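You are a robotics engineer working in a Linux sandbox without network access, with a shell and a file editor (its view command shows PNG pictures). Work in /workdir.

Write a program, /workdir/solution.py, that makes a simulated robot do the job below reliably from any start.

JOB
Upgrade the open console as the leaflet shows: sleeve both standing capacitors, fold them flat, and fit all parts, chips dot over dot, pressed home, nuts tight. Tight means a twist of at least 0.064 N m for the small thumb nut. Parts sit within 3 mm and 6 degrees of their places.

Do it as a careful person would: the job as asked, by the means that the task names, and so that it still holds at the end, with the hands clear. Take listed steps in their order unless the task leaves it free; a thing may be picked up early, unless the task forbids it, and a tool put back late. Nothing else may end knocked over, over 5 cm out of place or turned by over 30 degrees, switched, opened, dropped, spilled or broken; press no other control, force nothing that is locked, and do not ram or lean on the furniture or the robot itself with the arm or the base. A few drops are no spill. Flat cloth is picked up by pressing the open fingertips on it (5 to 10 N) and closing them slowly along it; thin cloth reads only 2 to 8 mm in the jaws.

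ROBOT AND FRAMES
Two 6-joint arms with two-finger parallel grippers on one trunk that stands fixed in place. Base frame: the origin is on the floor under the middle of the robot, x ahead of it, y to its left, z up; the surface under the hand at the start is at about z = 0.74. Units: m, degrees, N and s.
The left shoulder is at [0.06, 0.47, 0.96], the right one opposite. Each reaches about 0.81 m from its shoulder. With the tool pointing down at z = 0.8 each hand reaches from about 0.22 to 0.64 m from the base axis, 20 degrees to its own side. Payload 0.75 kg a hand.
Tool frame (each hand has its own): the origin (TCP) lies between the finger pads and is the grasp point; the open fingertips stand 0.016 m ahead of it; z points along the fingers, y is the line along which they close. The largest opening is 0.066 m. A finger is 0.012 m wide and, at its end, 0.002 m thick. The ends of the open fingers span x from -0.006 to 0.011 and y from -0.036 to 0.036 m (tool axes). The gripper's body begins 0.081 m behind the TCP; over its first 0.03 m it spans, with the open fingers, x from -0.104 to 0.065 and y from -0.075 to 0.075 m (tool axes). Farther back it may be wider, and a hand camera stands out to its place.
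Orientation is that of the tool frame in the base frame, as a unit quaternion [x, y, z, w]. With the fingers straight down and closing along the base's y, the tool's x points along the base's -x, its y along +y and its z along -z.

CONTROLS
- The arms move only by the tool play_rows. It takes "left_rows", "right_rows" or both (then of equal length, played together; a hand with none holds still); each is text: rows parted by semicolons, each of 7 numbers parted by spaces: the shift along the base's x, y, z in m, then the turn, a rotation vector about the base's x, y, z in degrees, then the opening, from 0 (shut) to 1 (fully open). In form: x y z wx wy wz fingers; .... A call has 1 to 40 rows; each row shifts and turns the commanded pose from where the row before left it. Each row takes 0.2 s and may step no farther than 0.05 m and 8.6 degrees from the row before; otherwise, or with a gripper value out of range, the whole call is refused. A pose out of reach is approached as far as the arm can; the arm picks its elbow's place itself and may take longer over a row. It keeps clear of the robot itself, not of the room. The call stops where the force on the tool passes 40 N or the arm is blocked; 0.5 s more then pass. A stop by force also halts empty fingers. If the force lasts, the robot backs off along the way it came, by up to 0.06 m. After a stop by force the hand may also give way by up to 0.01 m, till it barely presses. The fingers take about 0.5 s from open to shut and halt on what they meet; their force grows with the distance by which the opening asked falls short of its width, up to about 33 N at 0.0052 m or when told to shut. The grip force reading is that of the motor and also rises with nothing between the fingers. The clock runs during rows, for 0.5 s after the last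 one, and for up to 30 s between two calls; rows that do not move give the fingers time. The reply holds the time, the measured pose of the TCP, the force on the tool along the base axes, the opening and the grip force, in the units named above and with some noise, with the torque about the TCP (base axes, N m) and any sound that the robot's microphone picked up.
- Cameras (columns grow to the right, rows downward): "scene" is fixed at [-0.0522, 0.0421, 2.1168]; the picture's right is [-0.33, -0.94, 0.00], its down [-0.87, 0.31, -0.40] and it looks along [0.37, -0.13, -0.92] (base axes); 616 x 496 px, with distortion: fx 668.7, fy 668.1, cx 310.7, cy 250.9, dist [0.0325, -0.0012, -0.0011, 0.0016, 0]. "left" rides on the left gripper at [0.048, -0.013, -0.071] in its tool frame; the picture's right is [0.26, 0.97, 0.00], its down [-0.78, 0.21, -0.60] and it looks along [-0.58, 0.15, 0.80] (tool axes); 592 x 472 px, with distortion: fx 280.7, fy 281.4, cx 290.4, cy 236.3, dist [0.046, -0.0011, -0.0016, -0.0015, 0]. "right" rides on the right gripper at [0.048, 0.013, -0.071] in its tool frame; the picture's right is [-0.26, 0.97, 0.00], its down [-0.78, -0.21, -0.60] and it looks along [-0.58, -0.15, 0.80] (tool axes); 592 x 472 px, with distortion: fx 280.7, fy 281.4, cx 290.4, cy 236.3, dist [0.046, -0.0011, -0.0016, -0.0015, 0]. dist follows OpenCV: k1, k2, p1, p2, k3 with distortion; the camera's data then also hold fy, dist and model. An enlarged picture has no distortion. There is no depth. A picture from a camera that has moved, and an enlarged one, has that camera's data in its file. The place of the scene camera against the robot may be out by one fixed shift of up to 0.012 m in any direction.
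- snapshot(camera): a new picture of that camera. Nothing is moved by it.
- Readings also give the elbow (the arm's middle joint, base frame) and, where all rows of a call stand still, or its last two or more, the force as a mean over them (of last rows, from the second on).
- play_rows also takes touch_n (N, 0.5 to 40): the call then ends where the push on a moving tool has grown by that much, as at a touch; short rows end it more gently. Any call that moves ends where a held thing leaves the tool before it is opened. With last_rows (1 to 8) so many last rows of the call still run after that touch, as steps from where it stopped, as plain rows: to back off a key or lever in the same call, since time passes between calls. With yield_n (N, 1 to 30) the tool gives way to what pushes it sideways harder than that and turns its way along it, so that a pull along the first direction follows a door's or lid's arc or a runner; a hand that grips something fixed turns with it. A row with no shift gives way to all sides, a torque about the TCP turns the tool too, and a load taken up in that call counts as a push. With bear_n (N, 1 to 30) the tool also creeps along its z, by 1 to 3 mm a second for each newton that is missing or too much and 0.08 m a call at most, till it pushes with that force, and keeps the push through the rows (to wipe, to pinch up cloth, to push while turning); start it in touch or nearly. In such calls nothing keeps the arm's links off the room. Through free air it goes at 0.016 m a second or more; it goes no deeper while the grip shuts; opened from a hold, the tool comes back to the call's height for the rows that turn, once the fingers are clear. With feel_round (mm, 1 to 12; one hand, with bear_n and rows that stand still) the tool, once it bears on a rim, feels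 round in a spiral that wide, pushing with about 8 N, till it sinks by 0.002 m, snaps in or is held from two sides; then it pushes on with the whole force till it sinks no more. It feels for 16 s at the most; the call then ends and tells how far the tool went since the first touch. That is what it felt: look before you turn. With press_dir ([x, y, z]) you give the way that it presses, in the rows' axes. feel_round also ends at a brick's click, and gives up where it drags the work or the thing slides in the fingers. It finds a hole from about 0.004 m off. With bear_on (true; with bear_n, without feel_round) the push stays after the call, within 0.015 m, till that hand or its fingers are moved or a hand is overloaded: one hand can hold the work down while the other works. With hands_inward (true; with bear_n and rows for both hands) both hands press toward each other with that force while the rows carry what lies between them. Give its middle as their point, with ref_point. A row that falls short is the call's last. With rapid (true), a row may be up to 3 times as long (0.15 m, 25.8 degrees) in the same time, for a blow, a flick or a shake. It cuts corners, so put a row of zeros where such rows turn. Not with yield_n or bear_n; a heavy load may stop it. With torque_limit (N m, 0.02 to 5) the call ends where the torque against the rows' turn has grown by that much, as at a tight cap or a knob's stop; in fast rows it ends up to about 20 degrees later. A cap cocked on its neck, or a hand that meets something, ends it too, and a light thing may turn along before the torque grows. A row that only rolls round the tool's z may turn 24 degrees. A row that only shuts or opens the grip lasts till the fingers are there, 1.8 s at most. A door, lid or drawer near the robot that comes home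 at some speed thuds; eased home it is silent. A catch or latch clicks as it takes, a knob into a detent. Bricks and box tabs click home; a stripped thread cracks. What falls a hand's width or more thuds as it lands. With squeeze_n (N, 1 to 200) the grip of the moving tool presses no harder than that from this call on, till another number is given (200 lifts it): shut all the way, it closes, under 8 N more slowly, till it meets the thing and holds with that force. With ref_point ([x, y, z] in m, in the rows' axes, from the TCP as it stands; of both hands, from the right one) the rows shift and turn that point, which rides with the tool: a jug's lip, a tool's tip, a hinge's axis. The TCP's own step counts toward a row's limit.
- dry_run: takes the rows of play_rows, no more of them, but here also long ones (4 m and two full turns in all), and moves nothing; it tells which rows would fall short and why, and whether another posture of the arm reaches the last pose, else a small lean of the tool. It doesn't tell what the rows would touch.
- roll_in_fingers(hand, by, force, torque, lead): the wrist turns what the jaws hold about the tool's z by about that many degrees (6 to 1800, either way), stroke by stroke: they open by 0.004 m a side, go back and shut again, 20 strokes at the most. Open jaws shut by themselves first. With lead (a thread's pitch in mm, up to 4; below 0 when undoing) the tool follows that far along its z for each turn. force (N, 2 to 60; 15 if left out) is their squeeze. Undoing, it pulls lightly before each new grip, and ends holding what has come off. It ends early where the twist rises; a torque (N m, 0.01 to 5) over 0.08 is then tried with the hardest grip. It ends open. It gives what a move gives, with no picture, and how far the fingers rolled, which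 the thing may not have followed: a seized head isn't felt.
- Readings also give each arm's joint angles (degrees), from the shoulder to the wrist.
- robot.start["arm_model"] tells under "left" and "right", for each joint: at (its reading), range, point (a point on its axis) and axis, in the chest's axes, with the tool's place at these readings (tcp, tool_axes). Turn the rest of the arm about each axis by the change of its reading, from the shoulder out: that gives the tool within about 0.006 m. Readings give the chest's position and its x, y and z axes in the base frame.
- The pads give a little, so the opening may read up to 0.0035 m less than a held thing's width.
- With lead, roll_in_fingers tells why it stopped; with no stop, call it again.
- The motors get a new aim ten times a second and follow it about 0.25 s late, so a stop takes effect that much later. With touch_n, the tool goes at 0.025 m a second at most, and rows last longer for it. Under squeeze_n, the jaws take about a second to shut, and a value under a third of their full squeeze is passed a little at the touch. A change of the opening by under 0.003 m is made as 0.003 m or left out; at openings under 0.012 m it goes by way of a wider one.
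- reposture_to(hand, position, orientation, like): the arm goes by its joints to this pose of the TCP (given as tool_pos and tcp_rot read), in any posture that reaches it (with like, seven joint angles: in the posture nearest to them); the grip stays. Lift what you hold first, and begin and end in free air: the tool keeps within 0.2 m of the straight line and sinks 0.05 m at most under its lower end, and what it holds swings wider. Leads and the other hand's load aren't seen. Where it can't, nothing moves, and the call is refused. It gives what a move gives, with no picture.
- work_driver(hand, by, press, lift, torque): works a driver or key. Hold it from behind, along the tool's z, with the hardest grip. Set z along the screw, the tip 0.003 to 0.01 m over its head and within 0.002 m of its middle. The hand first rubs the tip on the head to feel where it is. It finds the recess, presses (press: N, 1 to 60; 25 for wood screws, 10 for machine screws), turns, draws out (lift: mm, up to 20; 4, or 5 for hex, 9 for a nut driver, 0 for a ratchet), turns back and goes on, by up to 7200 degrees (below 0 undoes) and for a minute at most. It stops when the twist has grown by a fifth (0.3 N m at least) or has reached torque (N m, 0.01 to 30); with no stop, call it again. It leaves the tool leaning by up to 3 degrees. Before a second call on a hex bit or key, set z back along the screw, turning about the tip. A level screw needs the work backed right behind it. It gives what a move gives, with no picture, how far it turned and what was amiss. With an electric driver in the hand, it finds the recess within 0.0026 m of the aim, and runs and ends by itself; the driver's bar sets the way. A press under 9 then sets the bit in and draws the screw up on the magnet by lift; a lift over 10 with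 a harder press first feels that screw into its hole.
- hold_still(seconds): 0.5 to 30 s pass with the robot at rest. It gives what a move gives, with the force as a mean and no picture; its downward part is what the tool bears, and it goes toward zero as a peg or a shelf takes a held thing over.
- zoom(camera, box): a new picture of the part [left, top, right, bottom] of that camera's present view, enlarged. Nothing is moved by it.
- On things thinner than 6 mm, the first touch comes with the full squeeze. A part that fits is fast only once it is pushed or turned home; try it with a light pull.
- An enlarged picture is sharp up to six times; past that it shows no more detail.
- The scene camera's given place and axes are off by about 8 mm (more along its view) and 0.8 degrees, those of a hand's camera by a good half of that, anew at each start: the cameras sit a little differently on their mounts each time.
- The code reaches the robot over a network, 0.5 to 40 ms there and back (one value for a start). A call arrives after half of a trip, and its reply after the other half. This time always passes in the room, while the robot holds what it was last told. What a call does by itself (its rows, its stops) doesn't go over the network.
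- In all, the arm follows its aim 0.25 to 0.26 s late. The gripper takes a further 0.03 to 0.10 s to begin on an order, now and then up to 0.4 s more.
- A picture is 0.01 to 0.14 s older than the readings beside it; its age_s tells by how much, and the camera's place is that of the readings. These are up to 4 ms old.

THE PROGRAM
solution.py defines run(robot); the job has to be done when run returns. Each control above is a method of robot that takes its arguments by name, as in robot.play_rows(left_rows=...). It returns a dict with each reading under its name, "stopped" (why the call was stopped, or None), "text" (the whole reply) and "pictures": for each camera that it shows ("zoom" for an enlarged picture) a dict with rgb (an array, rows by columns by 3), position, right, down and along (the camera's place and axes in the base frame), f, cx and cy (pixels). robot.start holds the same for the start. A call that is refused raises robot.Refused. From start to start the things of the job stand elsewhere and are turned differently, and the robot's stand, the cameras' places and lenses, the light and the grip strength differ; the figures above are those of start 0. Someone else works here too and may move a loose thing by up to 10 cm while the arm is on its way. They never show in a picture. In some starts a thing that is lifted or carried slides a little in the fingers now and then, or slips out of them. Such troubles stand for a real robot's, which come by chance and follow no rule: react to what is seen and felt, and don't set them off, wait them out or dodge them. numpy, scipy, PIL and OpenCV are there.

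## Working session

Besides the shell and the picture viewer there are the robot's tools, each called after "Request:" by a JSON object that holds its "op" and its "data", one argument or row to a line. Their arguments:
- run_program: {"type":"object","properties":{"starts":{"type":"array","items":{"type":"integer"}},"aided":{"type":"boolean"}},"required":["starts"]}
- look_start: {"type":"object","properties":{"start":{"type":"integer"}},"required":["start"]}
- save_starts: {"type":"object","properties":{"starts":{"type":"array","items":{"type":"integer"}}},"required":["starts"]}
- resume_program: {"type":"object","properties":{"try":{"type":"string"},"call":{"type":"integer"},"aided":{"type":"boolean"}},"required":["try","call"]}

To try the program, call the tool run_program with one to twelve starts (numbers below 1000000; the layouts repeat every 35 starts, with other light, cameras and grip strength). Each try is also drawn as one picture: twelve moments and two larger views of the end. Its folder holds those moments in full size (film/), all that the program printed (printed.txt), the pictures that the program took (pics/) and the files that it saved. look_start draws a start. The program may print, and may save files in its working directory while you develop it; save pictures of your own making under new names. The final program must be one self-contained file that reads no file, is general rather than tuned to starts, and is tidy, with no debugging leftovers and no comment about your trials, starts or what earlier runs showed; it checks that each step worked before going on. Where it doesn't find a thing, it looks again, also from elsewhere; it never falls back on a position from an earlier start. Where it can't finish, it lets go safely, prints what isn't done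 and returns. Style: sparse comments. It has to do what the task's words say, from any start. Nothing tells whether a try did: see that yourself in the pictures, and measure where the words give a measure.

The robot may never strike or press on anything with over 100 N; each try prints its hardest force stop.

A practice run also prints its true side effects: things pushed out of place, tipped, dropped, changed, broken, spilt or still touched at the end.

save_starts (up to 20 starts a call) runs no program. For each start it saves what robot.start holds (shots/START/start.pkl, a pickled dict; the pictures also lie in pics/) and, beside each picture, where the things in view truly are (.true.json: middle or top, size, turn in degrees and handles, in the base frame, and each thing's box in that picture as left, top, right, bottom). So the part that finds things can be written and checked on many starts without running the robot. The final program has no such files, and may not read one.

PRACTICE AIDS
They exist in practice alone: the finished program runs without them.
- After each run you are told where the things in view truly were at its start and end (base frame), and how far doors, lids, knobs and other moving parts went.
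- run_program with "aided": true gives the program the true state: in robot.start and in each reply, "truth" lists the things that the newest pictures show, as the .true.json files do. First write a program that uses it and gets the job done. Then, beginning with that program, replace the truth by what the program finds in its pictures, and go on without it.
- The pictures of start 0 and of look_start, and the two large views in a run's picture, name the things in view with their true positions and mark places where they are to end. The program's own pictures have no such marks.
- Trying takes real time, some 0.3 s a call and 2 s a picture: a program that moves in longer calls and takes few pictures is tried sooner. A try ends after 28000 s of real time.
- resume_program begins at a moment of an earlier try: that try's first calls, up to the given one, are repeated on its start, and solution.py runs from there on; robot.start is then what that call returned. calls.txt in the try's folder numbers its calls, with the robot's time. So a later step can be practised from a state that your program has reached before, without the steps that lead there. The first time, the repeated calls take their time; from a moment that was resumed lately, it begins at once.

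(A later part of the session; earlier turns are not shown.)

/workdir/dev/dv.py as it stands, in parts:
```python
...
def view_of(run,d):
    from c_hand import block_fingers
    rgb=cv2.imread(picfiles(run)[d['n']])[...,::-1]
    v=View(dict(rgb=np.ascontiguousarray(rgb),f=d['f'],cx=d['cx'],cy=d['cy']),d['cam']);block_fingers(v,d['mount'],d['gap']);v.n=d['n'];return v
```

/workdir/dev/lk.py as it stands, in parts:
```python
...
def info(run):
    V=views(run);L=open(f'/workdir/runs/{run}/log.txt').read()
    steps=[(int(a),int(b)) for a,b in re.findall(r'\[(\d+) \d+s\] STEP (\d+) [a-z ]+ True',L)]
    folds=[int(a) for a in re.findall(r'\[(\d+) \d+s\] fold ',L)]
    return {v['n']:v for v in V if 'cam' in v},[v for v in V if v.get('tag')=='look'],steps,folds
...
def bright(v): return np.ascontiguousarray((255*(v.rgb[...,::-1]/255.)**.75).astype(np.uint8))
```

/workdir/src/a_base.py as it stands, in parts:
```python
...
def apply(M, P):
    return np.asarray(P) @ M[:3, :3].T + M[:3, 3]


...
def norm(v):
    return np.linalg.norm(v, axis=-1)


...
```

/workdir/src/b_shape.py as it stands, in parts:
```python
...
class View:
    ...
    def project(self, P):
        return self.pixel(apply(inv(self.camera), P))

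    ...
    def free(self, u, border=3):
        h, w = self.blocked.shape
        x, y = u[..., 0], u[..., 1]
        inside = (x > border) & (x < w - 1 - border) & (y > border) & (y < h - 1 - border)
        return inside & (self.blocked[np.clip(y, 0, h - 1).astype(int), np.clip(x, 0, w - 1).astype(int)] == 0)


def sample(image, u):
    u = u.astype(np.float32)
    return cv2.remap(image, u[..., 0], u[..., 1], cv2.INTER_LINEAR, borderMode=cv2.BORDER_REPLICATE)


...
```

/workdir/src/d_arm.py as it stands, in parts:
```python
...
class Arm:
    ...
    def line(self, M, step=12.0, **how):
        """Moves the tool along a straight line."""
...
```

```bash
cd /workdir; cat src/d_arm.py
```

```text
from c_models import *


# ---------------------------------------------------------------- kinematics
# Joint vector: heading, shoulder, elbow, forearm roll, wrist pitch, hand roll.

def spin(axis, a):
    R = np.zeros(np.shape(a) + (3, 3))
    j, k = (axis + 1) % 3, (axis + 2) % 3
    R[..., axis, axis] = 1
    R[..., j, j] = R[..., k, k] = np.cos(a)
    R[..., k, j], R[..., j, k] = np.sin(a), -np.sin(a)
    return R


class Chain:
    """The arm as its motors read it."""

    def __init__(self, start, side):
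        model = start['arm_model'][side]
        at = np.array(model['point']) * 1000
        self.shoulder = at[1] + np.array(start['chest position']) * 1000
        self.upper, self.fore = norm(at[3] - at[1]), norm(at[5] - at[3])
        self.hand = norm(np.array(model['tcp']) * 1000 - at[5])
        self.sign = np.sign(model['axis'][0][2])
        outward = rot(EZ, self.sign * model['at'][0] * DEG) @ EX
        self.lean = np.arctan2((at[3] - at[1]) @ outward, (at[3] - at[1])[2]) - model['at'][1] * DEG

    def frames(self, q):
        """Tool pose, and each joint's axis and a point on it."""
        heading = spin(2, q[0])
        elbow = self.shoulder + heading @ spin(1, q[1] + self.lean)[:, 2] * self.upper
        fore = heading @ spin(1, q[1] + q[2])
        wrist = elbow + fore[:, 2] * self.fore
        rolled = fore @ spin(2, q[3])
        R = rolled @ spin(1, q[4]) @ spin(2, q[5])
        axes = np.array([EZ, heading[:, 1], heading[:, 1], fore[:, 2], rolled[:, 1], R[:, 2]])
        points = np.array([self.shoulder, self.shoulder, elbow, wrist, wrist, wrist])
        return pose(R, wrist + R[:, 2] * self.hand), axes, points

    def tool(self, q):
        return self.frames(q)[0]

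    def jacobian(self, q):
        M, axes, points = self.frames(q)
        return np.r_[np.cross(axes, M[:3, 3] - points).T, axes.T]

    def joints(self, M):
        """Joint angles for one tool pose or many; NaN where it is too far."""
        w = M[..., :3, 3] - self.hand * M[..., :3, 2] - self.shoulder
        r, d = norm(w[..., :2]), norm(w)
        c = (self.upper ** 2 + d * d - self.fore ** 2) / (2 * self.upper * d)
        a = np.arctan2(r, w[..., 2]) - np.arccos(np.where(np.abs(c) < 1, c, np.nan))
        b = np.arctan2(r - self.upper * np.sin(a), w[..., 2] - self.upper * np.cos(a))
        heading = np.arctan2(w[..., 1], w[..., 0])
        W = np.swapaxes(spin(2, heading) @ spin(1, b), -1, -2) @ M[..., :3, :3]
        return np.stack([heading, a - self.lean, b - a + self.lean, np.arctan2(W[..., 1, 2], W[..., 0, 2]),
                         np.arccos(np.clip(W[..., 2, 2], -1, 1)), np.arctan2(W[..., 2, 1], -W[..., 2, 0])], -1)

    def lead(self, q, slack):
        """The command that holds the joints at q, each at a share (-1 to 1) of its friction."""
        M, axes, points = self.frames(q)
        upper, fore, hand = np.diff([*points[1:4], M[:3, 3]], axis=0) @ [np.cos(q[0]), np.sin(q[0]), 0] / 300
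        wrist = 0.28 * axes[3:5] @ np.cross(EZ, M[:3, 2])
        sag = np.array([0, -upper - 0.68 * fore - 0.36 * hand, -0.4 * fore - 0.1 * hand, *wrist, 0]) * DEG
        return q + sag + slack * (FRICTION + np.abs(sag) * [0, 0.46, 0.1, 0, 0, 0])

    def read(self, reply, side):
        """Joint angles that agree best with all the readings of a reply."""
        angles = np.array(reply[side + '_joint angles'])[[0, 1, 3, 4, 5, 6]] * DEG
        q = angles * [self.sign, 1, 1, self.sign, 1, self.sign]
        M, axes, points = self.frames(q)
        R = Rotation.from_quat(reply[side + '_tcp_rot']).as_matrix()
        elbow = np.cross(axes, points[2] - points).T * (np.arange(6) < 2)
        J = np.r_[self.jacobian(q), elbow, np.eye(6)]
        miss = np.r_[np.array(reply[side + '_tool_pos']) * 1000 - M[:3, 3], rotvec(R @ M[:3, :3].T),
                     np.array(reply[side + '_elbow']) * 1000 - points[2], np.zeros(6)]
        w = 1 / np.repeat([0.08, 0.06 * DEG, 0.1, 0.05 * DEG], [3, 3, 3, 6])
        return q + np.linalg.lstsq(J * w[:, None], miss * w, rcond=None)[0]


LOWEST = np.array([-100, -60, 34, -115, 14, -165]) * DEG
HIGHEST = np.array([100, 66, 150, 115, 118, 165]) * DEG
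FRICTION = np.array([0.1, 0.47, 0.27, 0.06, 0.1, 0.09]) * DEG
GIVE = np.array([0.4, 0.21, 0.18, 0.9, 0.9, 2.0]) * DEG / 1000
JAWS = 66.0


class Trouble(Exception):
    """A step that did not go as planned."""


class Hopeless(Trouble):
    """A step that is not worth another try."""


def retry(step, *args):
    for _ in range(2):
        with contextlib.suppress(Trouble):
            return step(*args)
    return step(*args)


class Arm:
    """One arm: moves it in spite of friction, and learns from pictures where it truly is."""

    def __init__(self, robot, side):
        self.robot, self.side = robot, side
        self.chain = Chain(robot.start, side)
        self.offsets, self.base, self.sightings, self.heard = np.zeros(6), np.eye(4), [], []
        self.note(robot.start)
        self.mount = inv(self.chain.tool(self.q)) @ camera_pose(robot.start['pictures'][side])
        self.opening, self.load, self.slipped = JAWS, None, False
        self.lose_aim()

    def note(self, reply):
        self.reply, self.q = reply, self.chain.read(reply, self.side)
        self.gap = reply[self.side + '_finger_gap'] * 1000
        self.force, self.torque = np.array(reply[self.side + '_force']), np.array(reply[self.side + '_ft_torque'])
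        self.heard += sounds(reply)

    def lose_aim(self):
        self.goal, self.trim, self.slack = self.q.copy(), np.zeros(6), np.zeros(6)
        self.aim, self.adrift = self.command(), True

    def tool_at(self, q):
        return self.base @ self.chain.tool(q + self.offsets)

    @property
    def tool(self):
        return self.tool_at(self.q)

    @property
    def tips(self):
        return apply(self.tool, TIP_MIDDLE)

    @property
    def lost_load(self):
        return self.load is not None and (self.slipped or self.gap < 2.5)

    def solve(self, M):
        return self.chain.joints(inv(self.base) @ M) - self.offsets

    def reaches(self, q, spare=0.0):
        return np.all((q > LOWEST + spare) & (q < HIGHEST - spare), -1)

    def repose(self, q):
        """Goes to a pose in free air in a way that makes the commanded pose known."""
        M = self.chain.tool(self.chain.lead(q, 0))
        like = np.insert(q * [self.chain.sign, 1, 1, self.chain.sign, 1, self.chain.sign], 2, 0) / DEG
        try:
            self.note(self.robot.reposture_to(hand=self.side, position=list(M[:3, 3] / 1000), like=list(like),
                                              orientation=list(Rotation.from_matrix(M[:3, :3]).as_quat())))
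        except self.robot.Refused:
            return
        self.lose_aim()
        if not self.reply['stopped']:
            self.aim, self.adrift = M, False

    def send(self, aims, pace=1.0, rest=0, **options):
        """Plays rows through the commanded poses; pace is the share of the longest allowed row."""
        rows = []
        for M in aims:
            move, turn = M[:3, 3] - self.aim[:3, 3], rotvec(M[:3, :3] @ self.aim[:3, :3].T) / DEG
            n = int(max(norm(move) / 49, norm(turn) / 8.5) / pace) + 1
            rows += [np.r_[move / 1000, turn] / n] * n
            self.aim = M
        rows += [np.zeros(6)] * rest
        for first in range(0, len(rows), 40):
            text = ';'.join(' '.join(f'{v:.6f}' for v in (*row, np.clip(self.opening / JAWS, 0, 1))) for row in rows[first:first + 40])
            self.note(self.robot.play_rows(**{self.side + '_rows': text}, **options))
            if self.reply['stopped'] or 'out of reach' in self.reply['text']:
                self.lose_aim()
                self.slipped |= 'left the tool' in self.reply['text']
                raise Trouble(self.reply['stopped'] or 'out of reach')

    def through(self, qs, pace=1.0, rest=1, learn=1.0):
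        """Moves through joint poses, leading each joint by its friction; learn is the weight on a miss in height."""
        aims, far = [], np.max(np.abs(qs[-1] - self.goal)) > 6 * DEG
        self.trim *= np.clip(1.2 - np.max(np.abs(qs[-1] - self.goal)) / (20 * DEG), 0, 1)
        for q in qs:
            way = np.clip((q - self.goal) / (0.12 * DEG), -1, 1)
            self.slack = self.slack + np.abs(way) * (np.sign(way) - self.slack)
            self.goal = q
            aims.append(self.command())
        self.send(aims, pace, rest)
        if learn is not None:
            self.correct(0.8 if far else 0.55, learn)

    def tip_jacobian(self):
        J = self.chain.jacobian(self.q)
        J[:3] += np.cross(J[3:].T, TIP * self.chain.tool(self.q)[:3, 2]).T
        return J

    def correct(self, gain, height=1.0, rest=1.0):
        """Trims the command against what the fingertips miss of their goal, mostly with the wrist."""
        J = self.tip_jacobian()
        miss = np.clip(J @ (self.goal - self.q), -5, 5) * [rest, rest, height, rest, rest, rest]
        ready = (np.array([0.12, 0.3, 0.1, 0.5, 0.5, 0.5]) * DEG) ** 2
        tolerance = np.diag(np.array([0.25, 0.25, 1.2, 0.4 * DEG, 0.4 * DEG, 0.3 * DEG]) ** 2)
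        self.trim = np.clip(self.trim + gain * ready * (J.T @ np.linalg.solve(J * ready @ J.T + tolerance, miss)),
                            -2 * DEG, 2 * DEG)

    def command(self, extra=0.0):
        return self.chain.tool(self.chain.lead(self.goal, self.slack) + self.trim + extra)

    def sway(self, radius):
        """Circles the fingertips twice, by the joints that have little friction."""
        turns = np.linspace(0, 4 * np.pi, 21)[1:]
        offsets = np.array([np.cos(turns), np.sin(turns)]) * radius * np.sin(turns / 4)
        J, ready = self.tip_jacobian()[:2], np.array([0.15, 0, 0, 1, 1, 0])
        self.send([self.command(step) for step in ready * (np.linalg.solve(J * ready @ J.T, offsets).T @ J)], rest=1)

    def relax(self):
        """Takes off any push without moving."""
        self.goal, self.slack = self.q.copy(), np.zeros(6)
        self.send([self.command()], rest=1)

    def line(self, M, step=12.0, **how):
        """Moves the tool along a straight line."""
        here = self.tool_at(self.goal)
        far, turn = apart(here, M)
        n = int(max(far / step, turn / (6 * DEG))) + 1
        qs = self.solve(np.array([blend(here, M, (k + 1) / n) for k in range(n)]))
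        if not np.all(self.reaches(qs, -3.5 * DEG)):
            raise Trouble('out of reach')
        self.through(qs, **how)

    def rise(self, height):
        goal = shift(0, 0, height) @ self.tool
        if self.reaches(self.solve(goal), -3 * DEG):
            self.line(goal, learn=None)
        else:
            self.through([self.q + np.array([0, -1, 0, 0, 1, 0]) * height / 480], learn=None)

    def roll(self, q, to, pace=2.7, rest=1, **options):
        """Holds the arm at q and rolls the hand, which shakes the friction off the other joints."""
        turn = to - self.goal[5]
        n = int(abs(turn) / (8.5 * pace * DEG)) + 1
        self.goal, self.slack = np.r_[q[:5], self.goal[5]], np.zeros(6)
        aims = [self.command() @ pose(rot(EZ, turn * k / n)) for k in range(n + 1)]
        self.goal[5] = to
        self.send(aims, pace + 0.01, rest, **options)

    def twist(self, anew=False):
        """The torque with which the hand turns clockwise about the fingers."""
        if anew:
            self.send([], rest=4)
        spy.log('twist', self.q[5] / DEG, -self.torque @ self.chain.tool(self.q)[:3, 2], (self.goal - self.q)[5] / DEG, self.gap)  #dev
        return -self.torque @ self.chain.tool(self.q)[:3, 2]

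    def grip(self, opening, squeeze=None, rest=2):
        self.opening = float(np.clip(opening, 0, JAWS))
        self.send([], rest=rest, **({'squeeze_n': squeeze} if squeeze else {}))

    def push(self, force, **options):
        """Pushes down with the fingertips at their goal."""
        M, axes, points = self.chain.frames(self.goal)
        levers = np.cross(axes, apply(M, TIP_MIDDLE) - points) @ self.base[:3, :3].T
        torques = -force * levers[:, 2]
        self.slack = np.where(np.abs(torques) > 300, np.sign(torques), self.slack)
        self.send([self.command(GIVE * torques)], 0.25, 3, **options)

    def look(self, box=(0, 0, 592, 472), settle=True):
        if settle:
            self.note(self.robot.hold_still(seconds=0.5))
        reply = self.robot.zoom(camera=self.side, box=[int(round(v)) for v in box])
        self.heard += sounds(reply)
        view = View(reply['pictures']['zoom'], self.tool @ self.mount)
        block_fingers(view, self.mount, self.gap)
        spy.keep(view, self)  #dev
        return view

    def look_at(self, point, size, settle=True):
        """An enlarged picture that is about size wide at the point."""
        lens = self.robot.start['pictures'][self.side]
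        height, width = lens['rgb'].shape[:2]
        c = apply(inv(self.tool @ self.mount), point)
        u = c[:2] / max(c[2], 1) * lens['f'] + [lens['cx'], lens['cy']]
        share = np.clip(size * lens['f'] / max(c[2], 1) / height, 1 / 6, 1)
        extent = share * np.array([width, height])
        corner = np.clip(u - extent / 2, 0, [width, height] - extent)
        return self.look(np.r_[corner, corner + extent], settle)

    def find_mount(self):
        """Measures where the camera sits on the hand from the outline of the fingers."""
        shots = []
        for opening in (22, JAWS):
            self.grip(opening)
            view = self.look(settle=False)
            view.blocked[:] = 0
            view.camera = self.mount
            shots.append((FingerOutline(self.gap), view))
        steps = np.stack(np.meshgrid(*[np.arange(-24, 24.1, 1.5)] * 3), -1).reshape(-1, 3)
        score = -0.001 * norm(steps)
        for outline, view in shots:
            matcher = Matcher(view, 5)
            P, along, out, tone = (v[::3] for v in outline.edges(None)[:4])
            n = project_edges(view, inv(self.mount), P, along, out)[2]
            for point, way in zip(P, n):
                score += matcher.support(view.project(point + steps), way, -1) / len(P)
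        best = None
        for k in np.argsort(-score)[[0, 5, 20]]:
            M = shift(steps[k])
            for reach in (12, 6):
                prior, scores = stiffness(6, 0.5), []
                for outline, view in shots:
                    fit = fit_edges(outline, view, M, reach, prior, M if scores else shift(steps[k]))
                    M, prior = fit.pose, prior + fit.info
                    scores.append(fit.score)
            if best is None or sum(scores) > best[0]:
                best = sum(scores), M
        spy.log('mount', best[0], (inv(best[1]) @ self.mount)[:3, 3])  #dev
        if best[0] > 1.2:
            self.mount = inv(best[1]) @ self.mount
        return best[0] > 1.2

    def learn(self, tool, info):
        """Takes in a true tool pose, with its information in the tool's axes, for the present readings."""
        self.sightings.append((self.q, tool, info))
        prior = np.r_[np.array([1.2, 0.7, 0.9, 3, 2, 3]) * DEG, 60, 60, 1.5, np.array([0.15, 0.15, 10]) * DEG] ** -2
        about = shift(450, 0, 750)
        x = np.r_[self.offsets, untwist(inv(about) @ self.base @ about)]
        for _ in range(4):
            A, b = np.diag(prior), -prior * x
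            for q, true, weight in self.sightings:
                M = self.tool_at(q)
                back = np.kron(np.eye(2), M[:3, :3].T)
                moved = np.eye(6)
                moved[:3, 3:] = np.cross(np.eye(3), M[:3, 3] - about[:3, 3]).T
                turned = np.kron(np.eye(2), self.base[:3, :3]) @ self.chain.jacobian(q + self.offsets)
                J, miss = back @ np.c_[turned, moved], untwist(inv(M) @ true)
                weight = weight / (1 + (miss @ weight @ miss / 40 if len(self.sightings) > 3 else 0))
                A, b = A + J.T @ weight @ J, b + J.T @ weight @ miss
            x = x + np.linalg.solve(A, b)
            self.offsets, self.base = x[:6], about @ twist(x[6:]) @ inv(about)


def sounds(reply):
    return re.findall(r'\w+', ' '.join(re.findall(r'^heard: (.*)', reply['text'], re.M)))


def camera_pose(picture):
    u, _, v = np.linalg.svd(np.array([picture['right'], picture['down'], picture['along']]).T)
    return pose(u @ v, np.array(picture['position']) * 1000)


def carried(info, X):
    """The information on a pose M, restated for the pose M X."""
    A = np.kron(np.eye(2), X[:3, :3])
    A[:3, 3:] = np.cross(X[:3, 3], X[:3, :3].T).T
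    return A.T @ info @ A
```

```bash
cd /workdir; ls shots | tr '\n' ' '; ls shots/0 shots/0/pics; cat dev/aid.py; cat dev/lk.py; cat dev/crops.py; ls runs/014_start18 | head -30; ls runs/014_start18/dbg | wc -l
```

```text
0 1 10 11 12 13 14 15 16 17 18 19 2 3 4 5 6 7 8 9 shots/0:
pics
start.pkl

shots/0/pics:
000_left.json
000_left.png
000_left.true.json
000_right.json
000_right.png
000_right.true.json
000_scene.json
000_scene.png
000_scene.true.json
import sys; sys.path[:0]=['/workdir/dev','/workdir/src']
from h_plan import *
import json,pickle
NAMES={'shrink sleeve':SLEEVE,'boot chip':BOOT,'static memory chip':MEMORY,'nylon spacer':SPACER,'upgrade card':CARD,'small thumb nut':NUT,'graphics chip':GRAPHICS,'modulator lid':LID,'heat sink':SINK,'jack block':JACK,'cartridge guide':GUIDE}
def guesses(t):
    k=NAMES[t['name']];c=np.array(t['centre'])*1000;tl=t['tilt']*DEG
    Rs=[rot(EZ,t['yaw']*DEG)] if tl==0 else [rot(EZ,(t['yaw']+d)*DEG)@rot(ax,s*tl) for d in(0,90,180,270) for ax in(EX,EY) for s in(-1,1)]
    return [pose(R,c-R@k.middle) for R in Rs]
def offline(s,drag=(0,0)):
    class R: start=pickle.load(open(f'/workdir/shots/{s}/start.pkl','rb'))
    b=Eyes(R);T={}
    for c in('scene','left','right'):
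        for t in json.load(open(f'/workdir/shots/{s}/pics/000_{c}.true.json'))['things']: T[t['name'],tuple(t['centre'])]=t
    for t in T.values():
        if t['name'] in NAMES:
            k=NAMES[t['name']];G=guesses(t)
            if k is JACK and t['tilt']: G=[M for M in G if (M[2,0]>.9 if t['tilt']==90 else M[2,0]<-.3)] or G
            elif t['tilt']==90 and k is not SLEEVE: G=[M for M in G if abs(M[2,1])>.9]
            b.loose.append(Part(k,G[0]));b.loose[-1].t=t
            if k is LID: b.tray=shift(*(np.array(t['centre'][:2])*1000-[65,295]),FLOOR)
        elif 'console' in t['name']: b.console=pose(rot(EZ,t['yaw']*DEG),np.r_[np.array(t['centre'][:2])*1000+drag,FLOOR])
    b.surveyed=True;b.mat=b.tray
    return b
"""bench state and view for a 'look' record or any picture of a run"""
import sys; sys.path[:0]=['/workdir/dev','/workdir/src']
from dv import *
from aid import *
import re
@functools.lru_cache(None)
def info(run):
    V=views(run);L=open(f'/workdir/runs/{run}/log.txt').read()
    steps=[(int(a),int(b)) for a,b in re.findall(r'\[(\d+) \d+s\] STEP (\d+) [a-z ]+ True',L)]
    folds=[int(a) for a in re.findall(r'\[(\d+) \d+s\] fold ',L)]
    return {v['n']:v for v in V if 'cam' in v},[v for v in V if v.get('tag')=='look'],steps,folds
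def bench_at(run,n):
    cams,looks,steps,folds=info(run)
    st=min(looks,key=lambda l:abs(l['n']-n)+(0 if l['seen']==n else .5)+1000*(l['seen']!=n and any(m['seen']==n for m in looks)))
    b=offline(int(run.split('start')[1])%35 if int(run.split('start')[1])%35<20 else 0);b.loose=[];b.console,b.tray,b.mat=st['console'],st['tray'],st['mat']
    b.folded=[sum(f<n for f in folds)>k for k in(0,1)]
    for at,k in steps:
        if at<=n:
            p=Part(STEPS[k][0],None);p.seat=shift(STEPS[k][1])
            if k<2 and b.folded[k]: p.seat=b.capacitor(k)@shift(0,0,2)
            p.pose=b.console@p.seat;b.fitted.append(p)
    return b,view_of(run,cams[n]),st
def brief(p): return f'{p.kind.name[:8]} {np.round(p.middle).astype(int)} up{p.pose[2,2]:.2f} w{p.worth:.0f} l{p.likeness:.2f}{"D" if p.dotted else ""}'
def sheet(ims,out,cols=4,size=(370,295)):
    ims=[cv2.resize(i,size,interpolation=cv2.INTER_AREA) for i in ims];ims+=[ims[0]*0]*(-len(ims)%cols)
    cv2.imwrite(out,np.vstack([np.hstack(ims[i:i+cols]) for i in range(0,len(ims),cols)]))
def bright(v): return np.ascontiguousarray((255*(v.rgb[...,::-1]/255.)**.75).astype(np.uint8))
"""crops.py RUN x y z [size] [nmax] : crops of all pictures that show a point"""
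import sys; sys.path[:0]=['/workdir/dev','/workdir/src']
from lk import *
run=sys.argv[1];P=np.array(sys.argv[2:5],float);size=float(sys.argv[5]) if len(sys.argv)>5 else 90
lo,hi=(int(sys.argv[6]),int(sys.argv[7])) if len(sys.argv)>7 else (0,1e9)
cams,looks,_,_=info(run);ims=[];c=[]
for n,v in cams.items():
    if not lo<=n<=hi: continue
    L=apply(inv(v['cam']),P)
    if L[2]<20: continue
    u=L[:2]/L[2]*v['f']+[v['cx'],v['cy']]
    if 10<u[0]<580 and 10<u[1]<460: c.append((v['f']/L[2],n,u))
seen={l['seen']:l for l in looks}
c=[x for x in c if x[1] in seen] or c
for s,n,u in sorted(sorted(c,key=lambda x:-x[0])[:12],key=lambda x:x[1]):
    view=view_of(run,cams[n]);im=bright(view);h=size*s/2
    M=np.array([[150/h,0,150-u[0]*150/h],[0,150/h,150-u[1]*150/h]])
    im=cv2.warpAffine(im,M,(300,300),flags=cv2.INTER_CUBIC)
    d=norm((seen[n]['point']-P)[:2]) if n in seen else -1
    ray=unit(P-view.camera[:3,3])
    cv2.putText(im,f'{n} s{s:.1f} d{d:.0f}/{seen[n]["radius"] if n in seen else 0} {np.degrees(np.arccos(-ray[2])):.0f}deg',(2,14),0,.5,(0,255,255),1);ims.append(im)
sheet(ims,'/tmp/m.png',4,(300,300))
calls.txt
dbg
film
film.png
log.txt
pics
printed.txt
replies.pkl
solution.py
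views.pkl
477
```

```bash
cd /workdir; cat dev/spy.py
```

```text
import pickle,time,os,numpy as np,cv2
class Spy:
    """counts calls, gathers truth, logs replies"""
    def __init__(s,robot):
        s._r=robot;s.start=robot.start;s.Refused=robot.Refused;s.n=0;s.truth=[];s.t=0
        s.f=open('replies.pkl','wb');s._keep('start',{},robot.start)
    def _keep(s,name,kw,r):
        for t in r.get('truth') or []:
            s.truth=[o for o in s.truth if o['name']!=t['name'] or (np.linalg.norm(np.subtract(o['centre'],t['centre']))>0.008 and any(k in t['name'] for k in('sleeve','spacer','nut','static','capac')))]+[t]
        s.t=r.get('t',s.t)
        d={k:v for k,v in r.items() if k!='pictures'};d['pictures']={c:{k:v for k,v in p.items() if k!='rgb'} for c,p in (r.get('pictures') or {}).items()}
        pickle.dump((s.n,name,kw,d),s.f);s.f.flush()
    def __getattr__(s,name):
        def call(**kw):
            s.n+=1
            r=getattr(s._r,name)(**kw);s._keep(name,kw,r);return r
        return call
S=None
def start(robot):
    global S,F,V
    S=Spy(robot);F=open('log.txt','w');V=open('views.pkl','wb');np.set_printoptions(precision=2,suppress=True,linewidth=200);return S
def log(*a):
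    if S is None: print(*a);return
    print(f'[{S.n} {S.t:.0f}s]',*[round(float(x),2) if isinstance(x,(float,np.floating)) else x for x in a],file=F,flush=True)
def keep(view,arm,**kw):
    if S is None: return
    view.n=S.n
    pickle.dump(dict(n=S.n,side=arm.side,cam=view.camera,mount=arm.mount,gap=arm.gap,f=view.f,cx=view.middle[0],cy=view.middle[1],**kw),V);V.flush()
def state(tag,**kw):
    if S is not None: pickle.dump(dict(n=S.n,tag=tag,**kw),V);V.flush()
def show(view,tag,*items):
    if S is None: return
    from a_base import inv,apply
    im=np.ascontiguousarray((255*(view.rgb[...,::-1]/255.)**.75).astype(np.uint8))
    for (shape,M),col in zip(items,[(0,255,255),(255,0,255),(0,0,255)]+[(255,255,0)]*50):
        L=inv(view.camera)@M
        for u in view.pixel(apply(L,shape.edges(inv(L)[:3,3])[0])):
            if np.abs(u).max()<3000: cv2.circle(im,tuple((u*16).astype(int)),14,col,-1,cv2.LINE_AA,4)
    cv2.putText(im,f'{getattr(view,"n",S.n)} {tag}',(4,16),0,0.55,(0,255,255),2)
    os.makedirs('dbg',exist_ok=True);cv2.imwrite(f'dbg/{getattr(view,"n",S.n):04d}_{tag.split()[0]}.jpg',im,[1,85])
def crash():
    import traceback;log('CRASH',traceback.format_exc())
def cpu():
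    import resource;return f'cpu {time.process_time():.0f} s, {resource.getrusage(0).ru_maxrss//1024} MB'
```

```bash
cd /workdir; python3 dev/crops.py 014_start18 621 196 744 120; cp /tmp/m.png /tmp/m18.png; python3 - <<'E'
import cv2
ims=[cv2.resize(cv2.imread(f'/workdir/shots/{s}/pics/000_scene.png')[60:400,60:560],None,fx=1.5,fy=1.5,interpolation=cv2.INTER_CUBIC) for s in (10,16,18,7)]
import numpy as np
cv2.imwrite('/tmp/m2.png',np.vstack([np.hstack(ims[:2]),np.hstack(ims[2:])]))
E
```

```text
(no output)
```

View /tmp/m18.png

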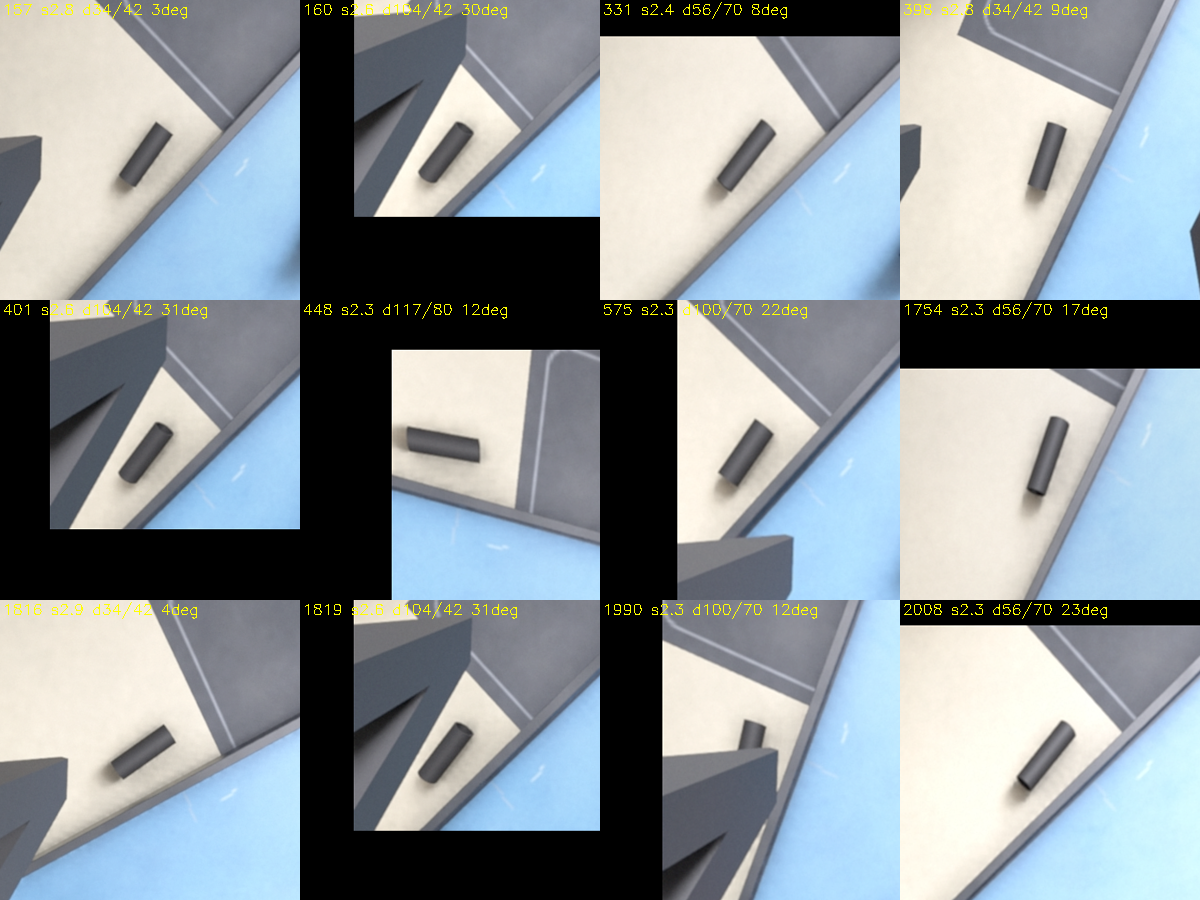

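View /tmp/m2.png

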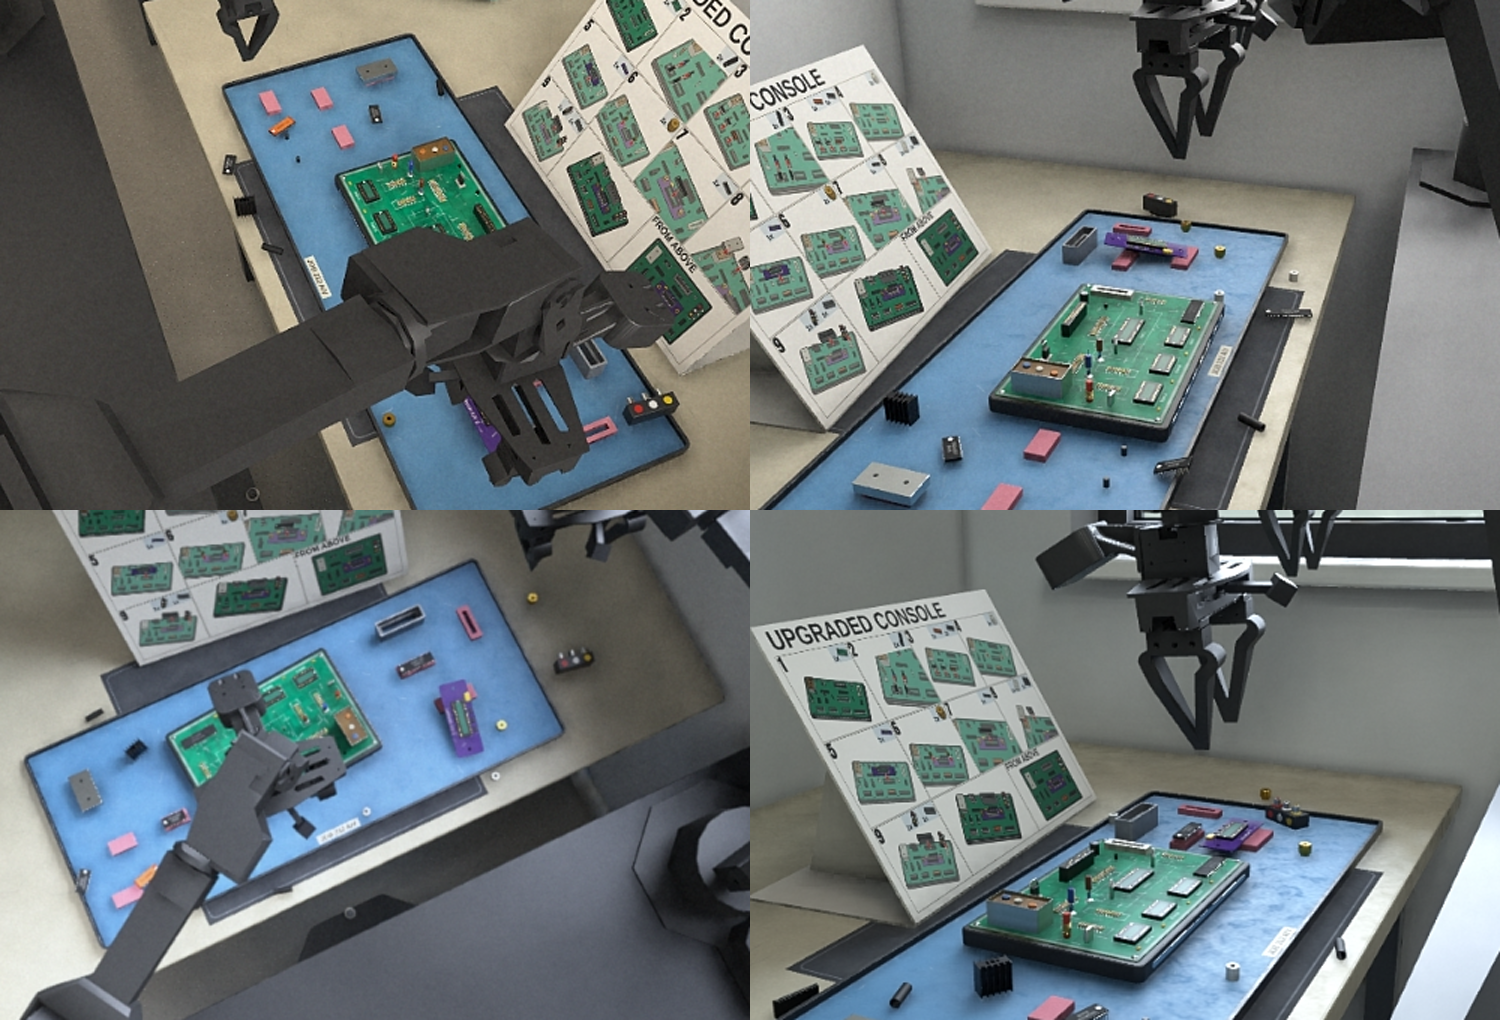

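```bash
cd /workdir; cat > dev/t50.py <<'E'
import sys; sys.path[:0]=['/workdir/dev','/workdir/src']
from lk import *
import glob,os
rows=[]
for run in sorted(os.path.basename(p) for p in glob.glob('/workdir/runs/01[34]_*')):
    s=int(run.split('start')[1])
    cams,looks,_,_=info(run)
    if not looks: continue
    mat=looks[0]['mat'];tray=looks[0]['tray']
    xs,ys=np.arange(260,120,-1.),np.arange(400,-400,-1.)
    G=np.stack(np.meshgrid(xs,ys,[-5],indexing='ij'),-1)[:,:,0];W=apply(mat,G)
    best=np.full(G.shape[:2],1e9);im=np.zeros(G.shape,np.uint8)
    for l in looks[:21]:
        v=view_of(run,cams[l['seen']]);u=v.project(W);ok=v.free(u)
        d=norm((W-v.camera[:3,3])[...,:2])
        use=ok&(d<best);best[use]=d[use];im[use]=sample(bright(v),u)[use]
    for x in(160,180,200,220): cv2.line(im,(0,260-x),(12,260-x),(0,0,255),1)
    for y in range(-300,301,50): cv2.line(im,(400-y,130),(400-y,140),(0,0,255),1+(y%100==0))
    cv2.putText(im,f'{run} mat {mat[0,3]:.0f} {mat[1,3]:.0f} tray {tray[0,3]:.0f} {tray[1,3]:.0f}',(20,14),0,.45,(0,0,255),1);rows.append(im)
rows+=[rows[0]*0]*(len(rows)%2)
cv2.imwrite('/tmp/m.png',np.vstack([np.hstack(rows[i:i+2]) for i in range(0,len(rows),2)]))
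E
python3 dev/t50.py
```

```text
(no output)
```

View /tmp/m.png

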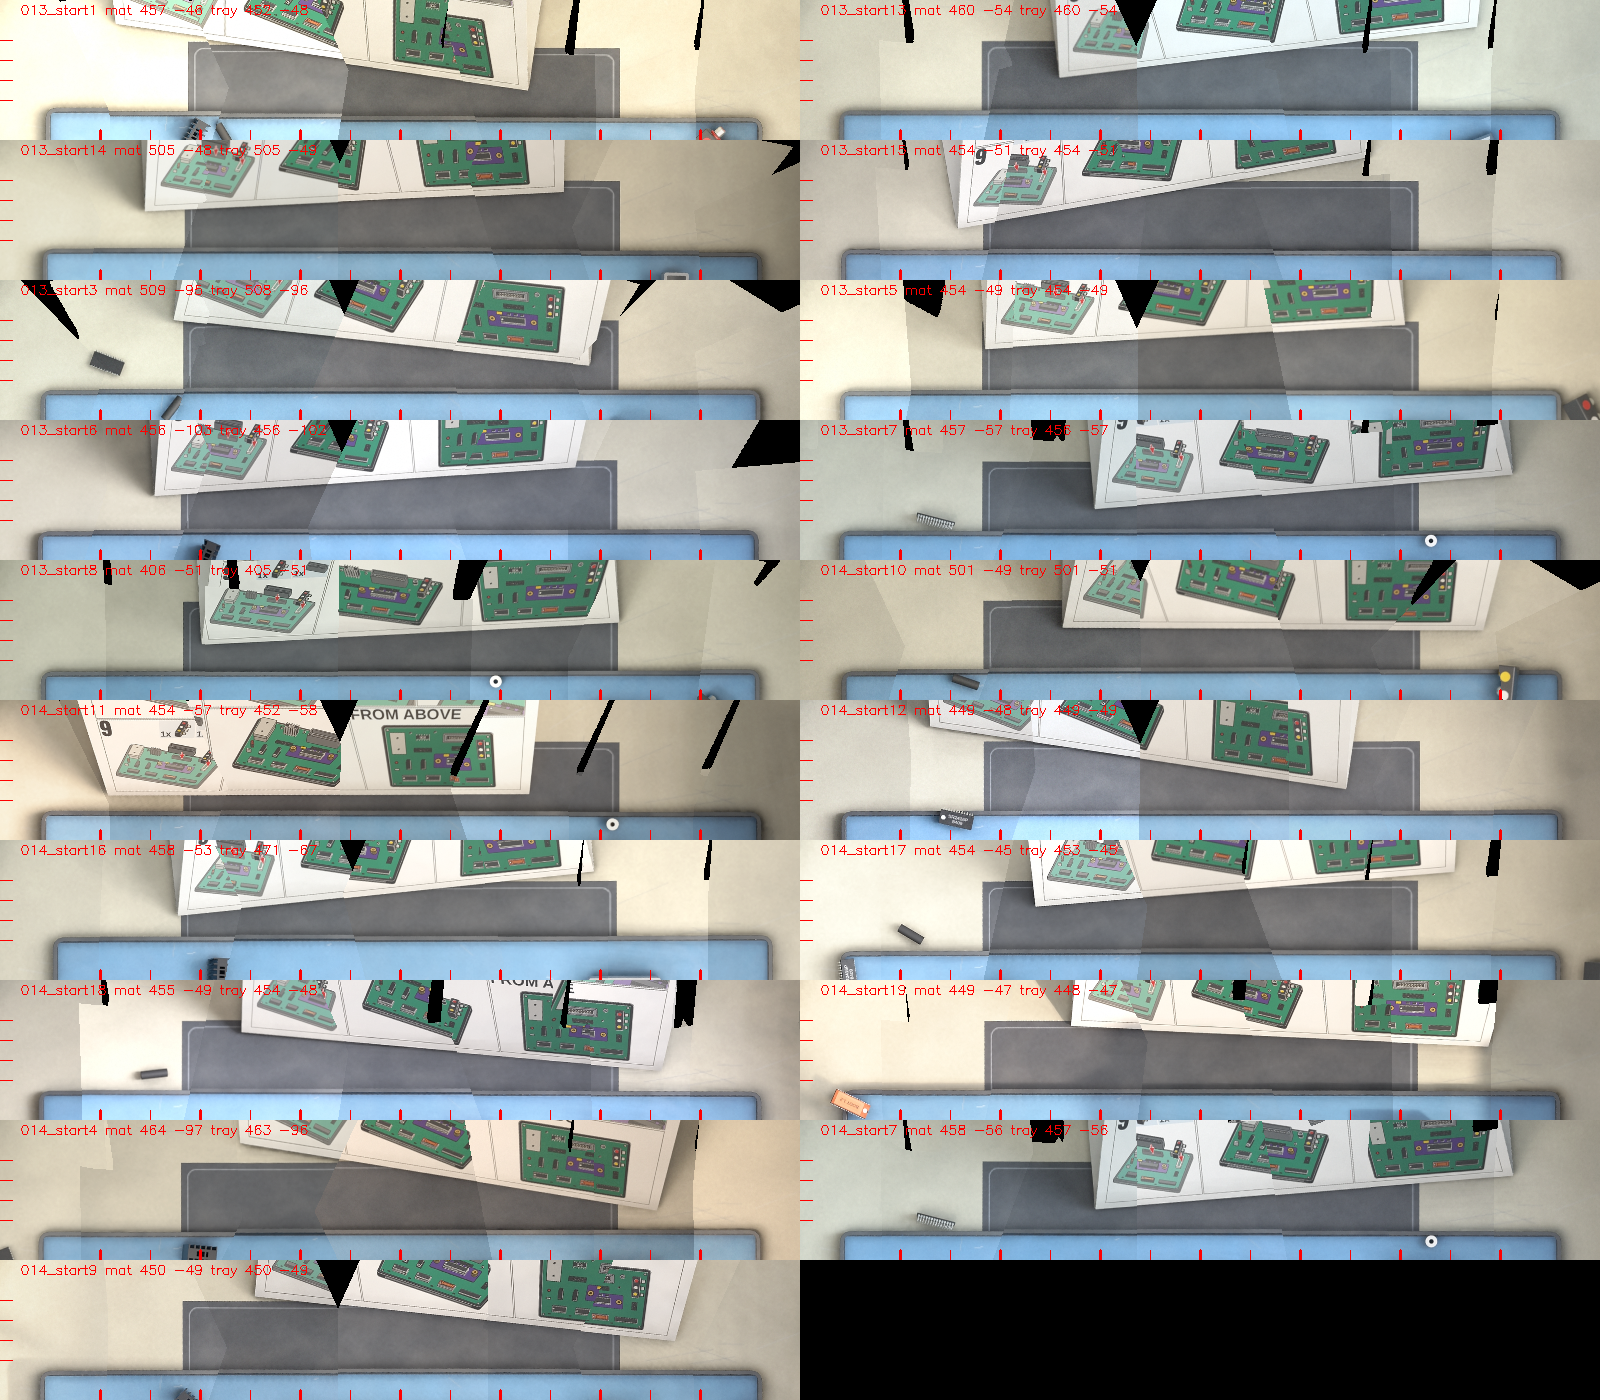

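```bash
cd /workdir; python3 - <<'E'
import cv2,numpy as np
ims=[]
for s in (7,16):
    im=cv2.imread(f'/workdir/shots/{s}/pics/000_scene.png')[40:400,0:330]
    im=cv2.resize(im,None,fx=2.4,fy=2.4,interpolation=cv2.INTER_CUBIC)
    ims.append(im)
cv2.imwrite('/tmp/m2.png',np.hstack(ims))
E
cat shots/7/pics/000_scene.json; echo; cat shots/16/pics/000_scene.json; echo; head -c 1500 runs/014_start18/calls.txt; echo; ls runs/014_start18/pics | head -5; cat dev/dv.py
```

```text
{"position": [0.0993, 0.7072, 1.1134], "right": [-0.8994, -0.4371, 0.0], "down": [-0.1285, 0.2643, -0.9558], "along": [0.4178, -0.8597, -0.2939], "f": 658.3, "cx": 310.7, "cy": 250.9, "fy": 657.7, "dist": [0.0325, -0.0012, -0.0011, 0.0016, 0], "model": "radial", "age_s": 0.036}
{"position": [0.174, 0.7092, 1.2056], "right": [-0.952, -0.3061, 0.0], "down": [-0.1331, 0.414, -0.9005], "along": [0.2757, -0.8573, -0.4349], "f": 584.5, "cx": 310.7, "cy": 250.9, "fy": 583.9, "dist": [0.0325, -0.0012, -0.0011, 0.0016, 0], "model": "radial", "age_s": 0.092}
1 1.7 s reposture_to
2 4.2 s reposture_to
3 5.7 s play_rows
4 5.7 s zoom
5 6.9 s play_rows
6 6.9 s zoom
7 9.5 s play_rows
8 9.5 s zoom
9 10.7 s play_rows
10 10.7 s zoom
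11 15.6 s play_rows
12 16.6 s hold_still
13 16.6 s zoom
14 22.8 s play_rows
15 23.8 s hold_still
16 23.9 s zoom
17 29.2 s play_rows
18 30.2 s hold_still
19 30.2 s zoom
20 35.4 s play_rows
21 36.5 s hold_still
22 36.5 s zoom
23 40.3 s play_rows
24 41.4 s hold_still
25 41.4 s zoom
26 46.5 s play_rows
27 47.5 s hold_still
28 47.5 s zoom
29 56.0 s play_rows
30 57.0 s hold_still
31 57.1 s zoom
32 62.7 s play_rows
33 65.8 s play_rows
34 66.8 s hold_still
35 66.8 s zoom
36 74.4 s play_rows
37 75.5 s hold_still
38 75.5 s zoom
39 80.5 s play_rows
40 81.5 s hold_still
41 81.6 s zoom
42 85.6 s play_rows
43 86.6 s hold_still
44 86.7 s zoom
45 93.7 s play_rows
46 94.7 s hold_still
47 94.8 s zoom
48 99.7 s play_rows
49 100.8 s hold_still
50 100.8 s zoom
51 104.8 s play_rows
52 105.8 s hold_still
53 105.9 s zoom
54 110.2 s play_rows
55 111.2 s hold_still
56 111.3 s zoom
57 114.9 s play_rows
58 115.9 s hold_still
59 115.9 s zoom
60 120.3 s play_rows
61 122.4 s play_rows
62 125.4 s play_rows
63 126.4 s hold_still
64 126.5 s zoom
65 129.8 s play_rows
66 132.1 s play_rows
67 133.2 s hold_still
68 133.2 s zoom
69 137.3 s play_rows
70 138.3 s hold_still
71 138.4 s zoom
72 140.0 s play_rows
73 141.1 s hold_still
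74 141.1 s zoom
75 143.1 s play_rows
76 144.2 s hold_still
77 144.2 s zoom
78 145.7 s play_rows
79 146.7 s hold_still
80 
000_left.json
000_left.png
000_right.json
000_right.png
000_scene.json
import sys; sys.path[:0]=['/workdir/src','/workdir/dev','/workdir']
from b_shape import *
import pickle
from mont import mont
def load(run): return pickle.load(open(f'/workdir/runs/{run}/rec.pkl','rb'))
def camera_of(p):
    u,_,v=np.linalg.svd(np.array([p['right'],p['down'],p['along']]).T)
    return pose(u@v,np.array(p['position'])*1000)
def truthB(tr):
    t=[t for t in tr if t['name']=='open console'][0]
    return pose(rot(EZ,t['yaw']*DEG),[t['centre'][0]*1000,t['centre'][1]*1000,745])
def draw(view,shape,M,label=None,im=None,col=(0,255,255),scale=1):
    if im is None:
        im=np.ascontiguousarray(view.rgb[...,::-1]).copy()
        if scale!=1: im=cv2.resize(im,None,fx=scale,fy=scale,interpolation=cv2.INTER_CUBIC)
    L=inv(view.camera)@M
    P=shape.edges(inv(L)[:3,3])[0]
    for u in view.pixel(apply(L,P)):
        if np.abs(u).max()<3000: cv2.circle(im,tuple((((u+.5)*scale-.5)*16).astype(int)),12,col,-1,cv2.LINE_AA,4)
    if label is not None: cv2.putText(im,str(label),(4,16),0,0.55,(0,255,255),2)
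    return im
from scipy.spatial.transform import Rotation as Ro
def toolof(r,h): return pose(Ro.from_quat(r[h+'_tcp_rot']).as_matrix(),np.array(r[h+'_tool_pos'])*1000)
np.set_printoptions(precision=2,suppress=True,linewidth=170)
def stream(path):
    out=[];f=open(path,'rb')
    while True:
        try: out.append(pickle.load(f))
        except EOFError: return out
def replies(run): return stream(f'/workdir/runs/{run}/replies.pkl')
def views(run): return stream(f'/workdir/runs/{run}/views.pkl')
import glob,functools,os
@functools.lru_cache(None)
def picfiles(run):
    calls=[int(l.split()[0]) for l in open(f'/workdir/runs/{run}/calls.txt') if l.split()[-1]=='zoom']
    files=sorted(glob.glob(f'/workdir/runs/{run}/pics/*_zoom.png'),key=lambda f:int(os.path.basename(f).split('_')[0]))
    return dict(zip(calls,files))
def view_of(run,d):
    from c_hand import block_fingers
    rgb=cv2.imread(picfiles(run)[d['n']])[...,::-1]
    v=View(dict(rgb=np.ascontiguousarray(rgb),f=d['f'],cx=d['cx'],cy=d['cy']),d['cam']);block_fingers(v,d['mount'],d['gap']);v.n=d['n'];return v
```

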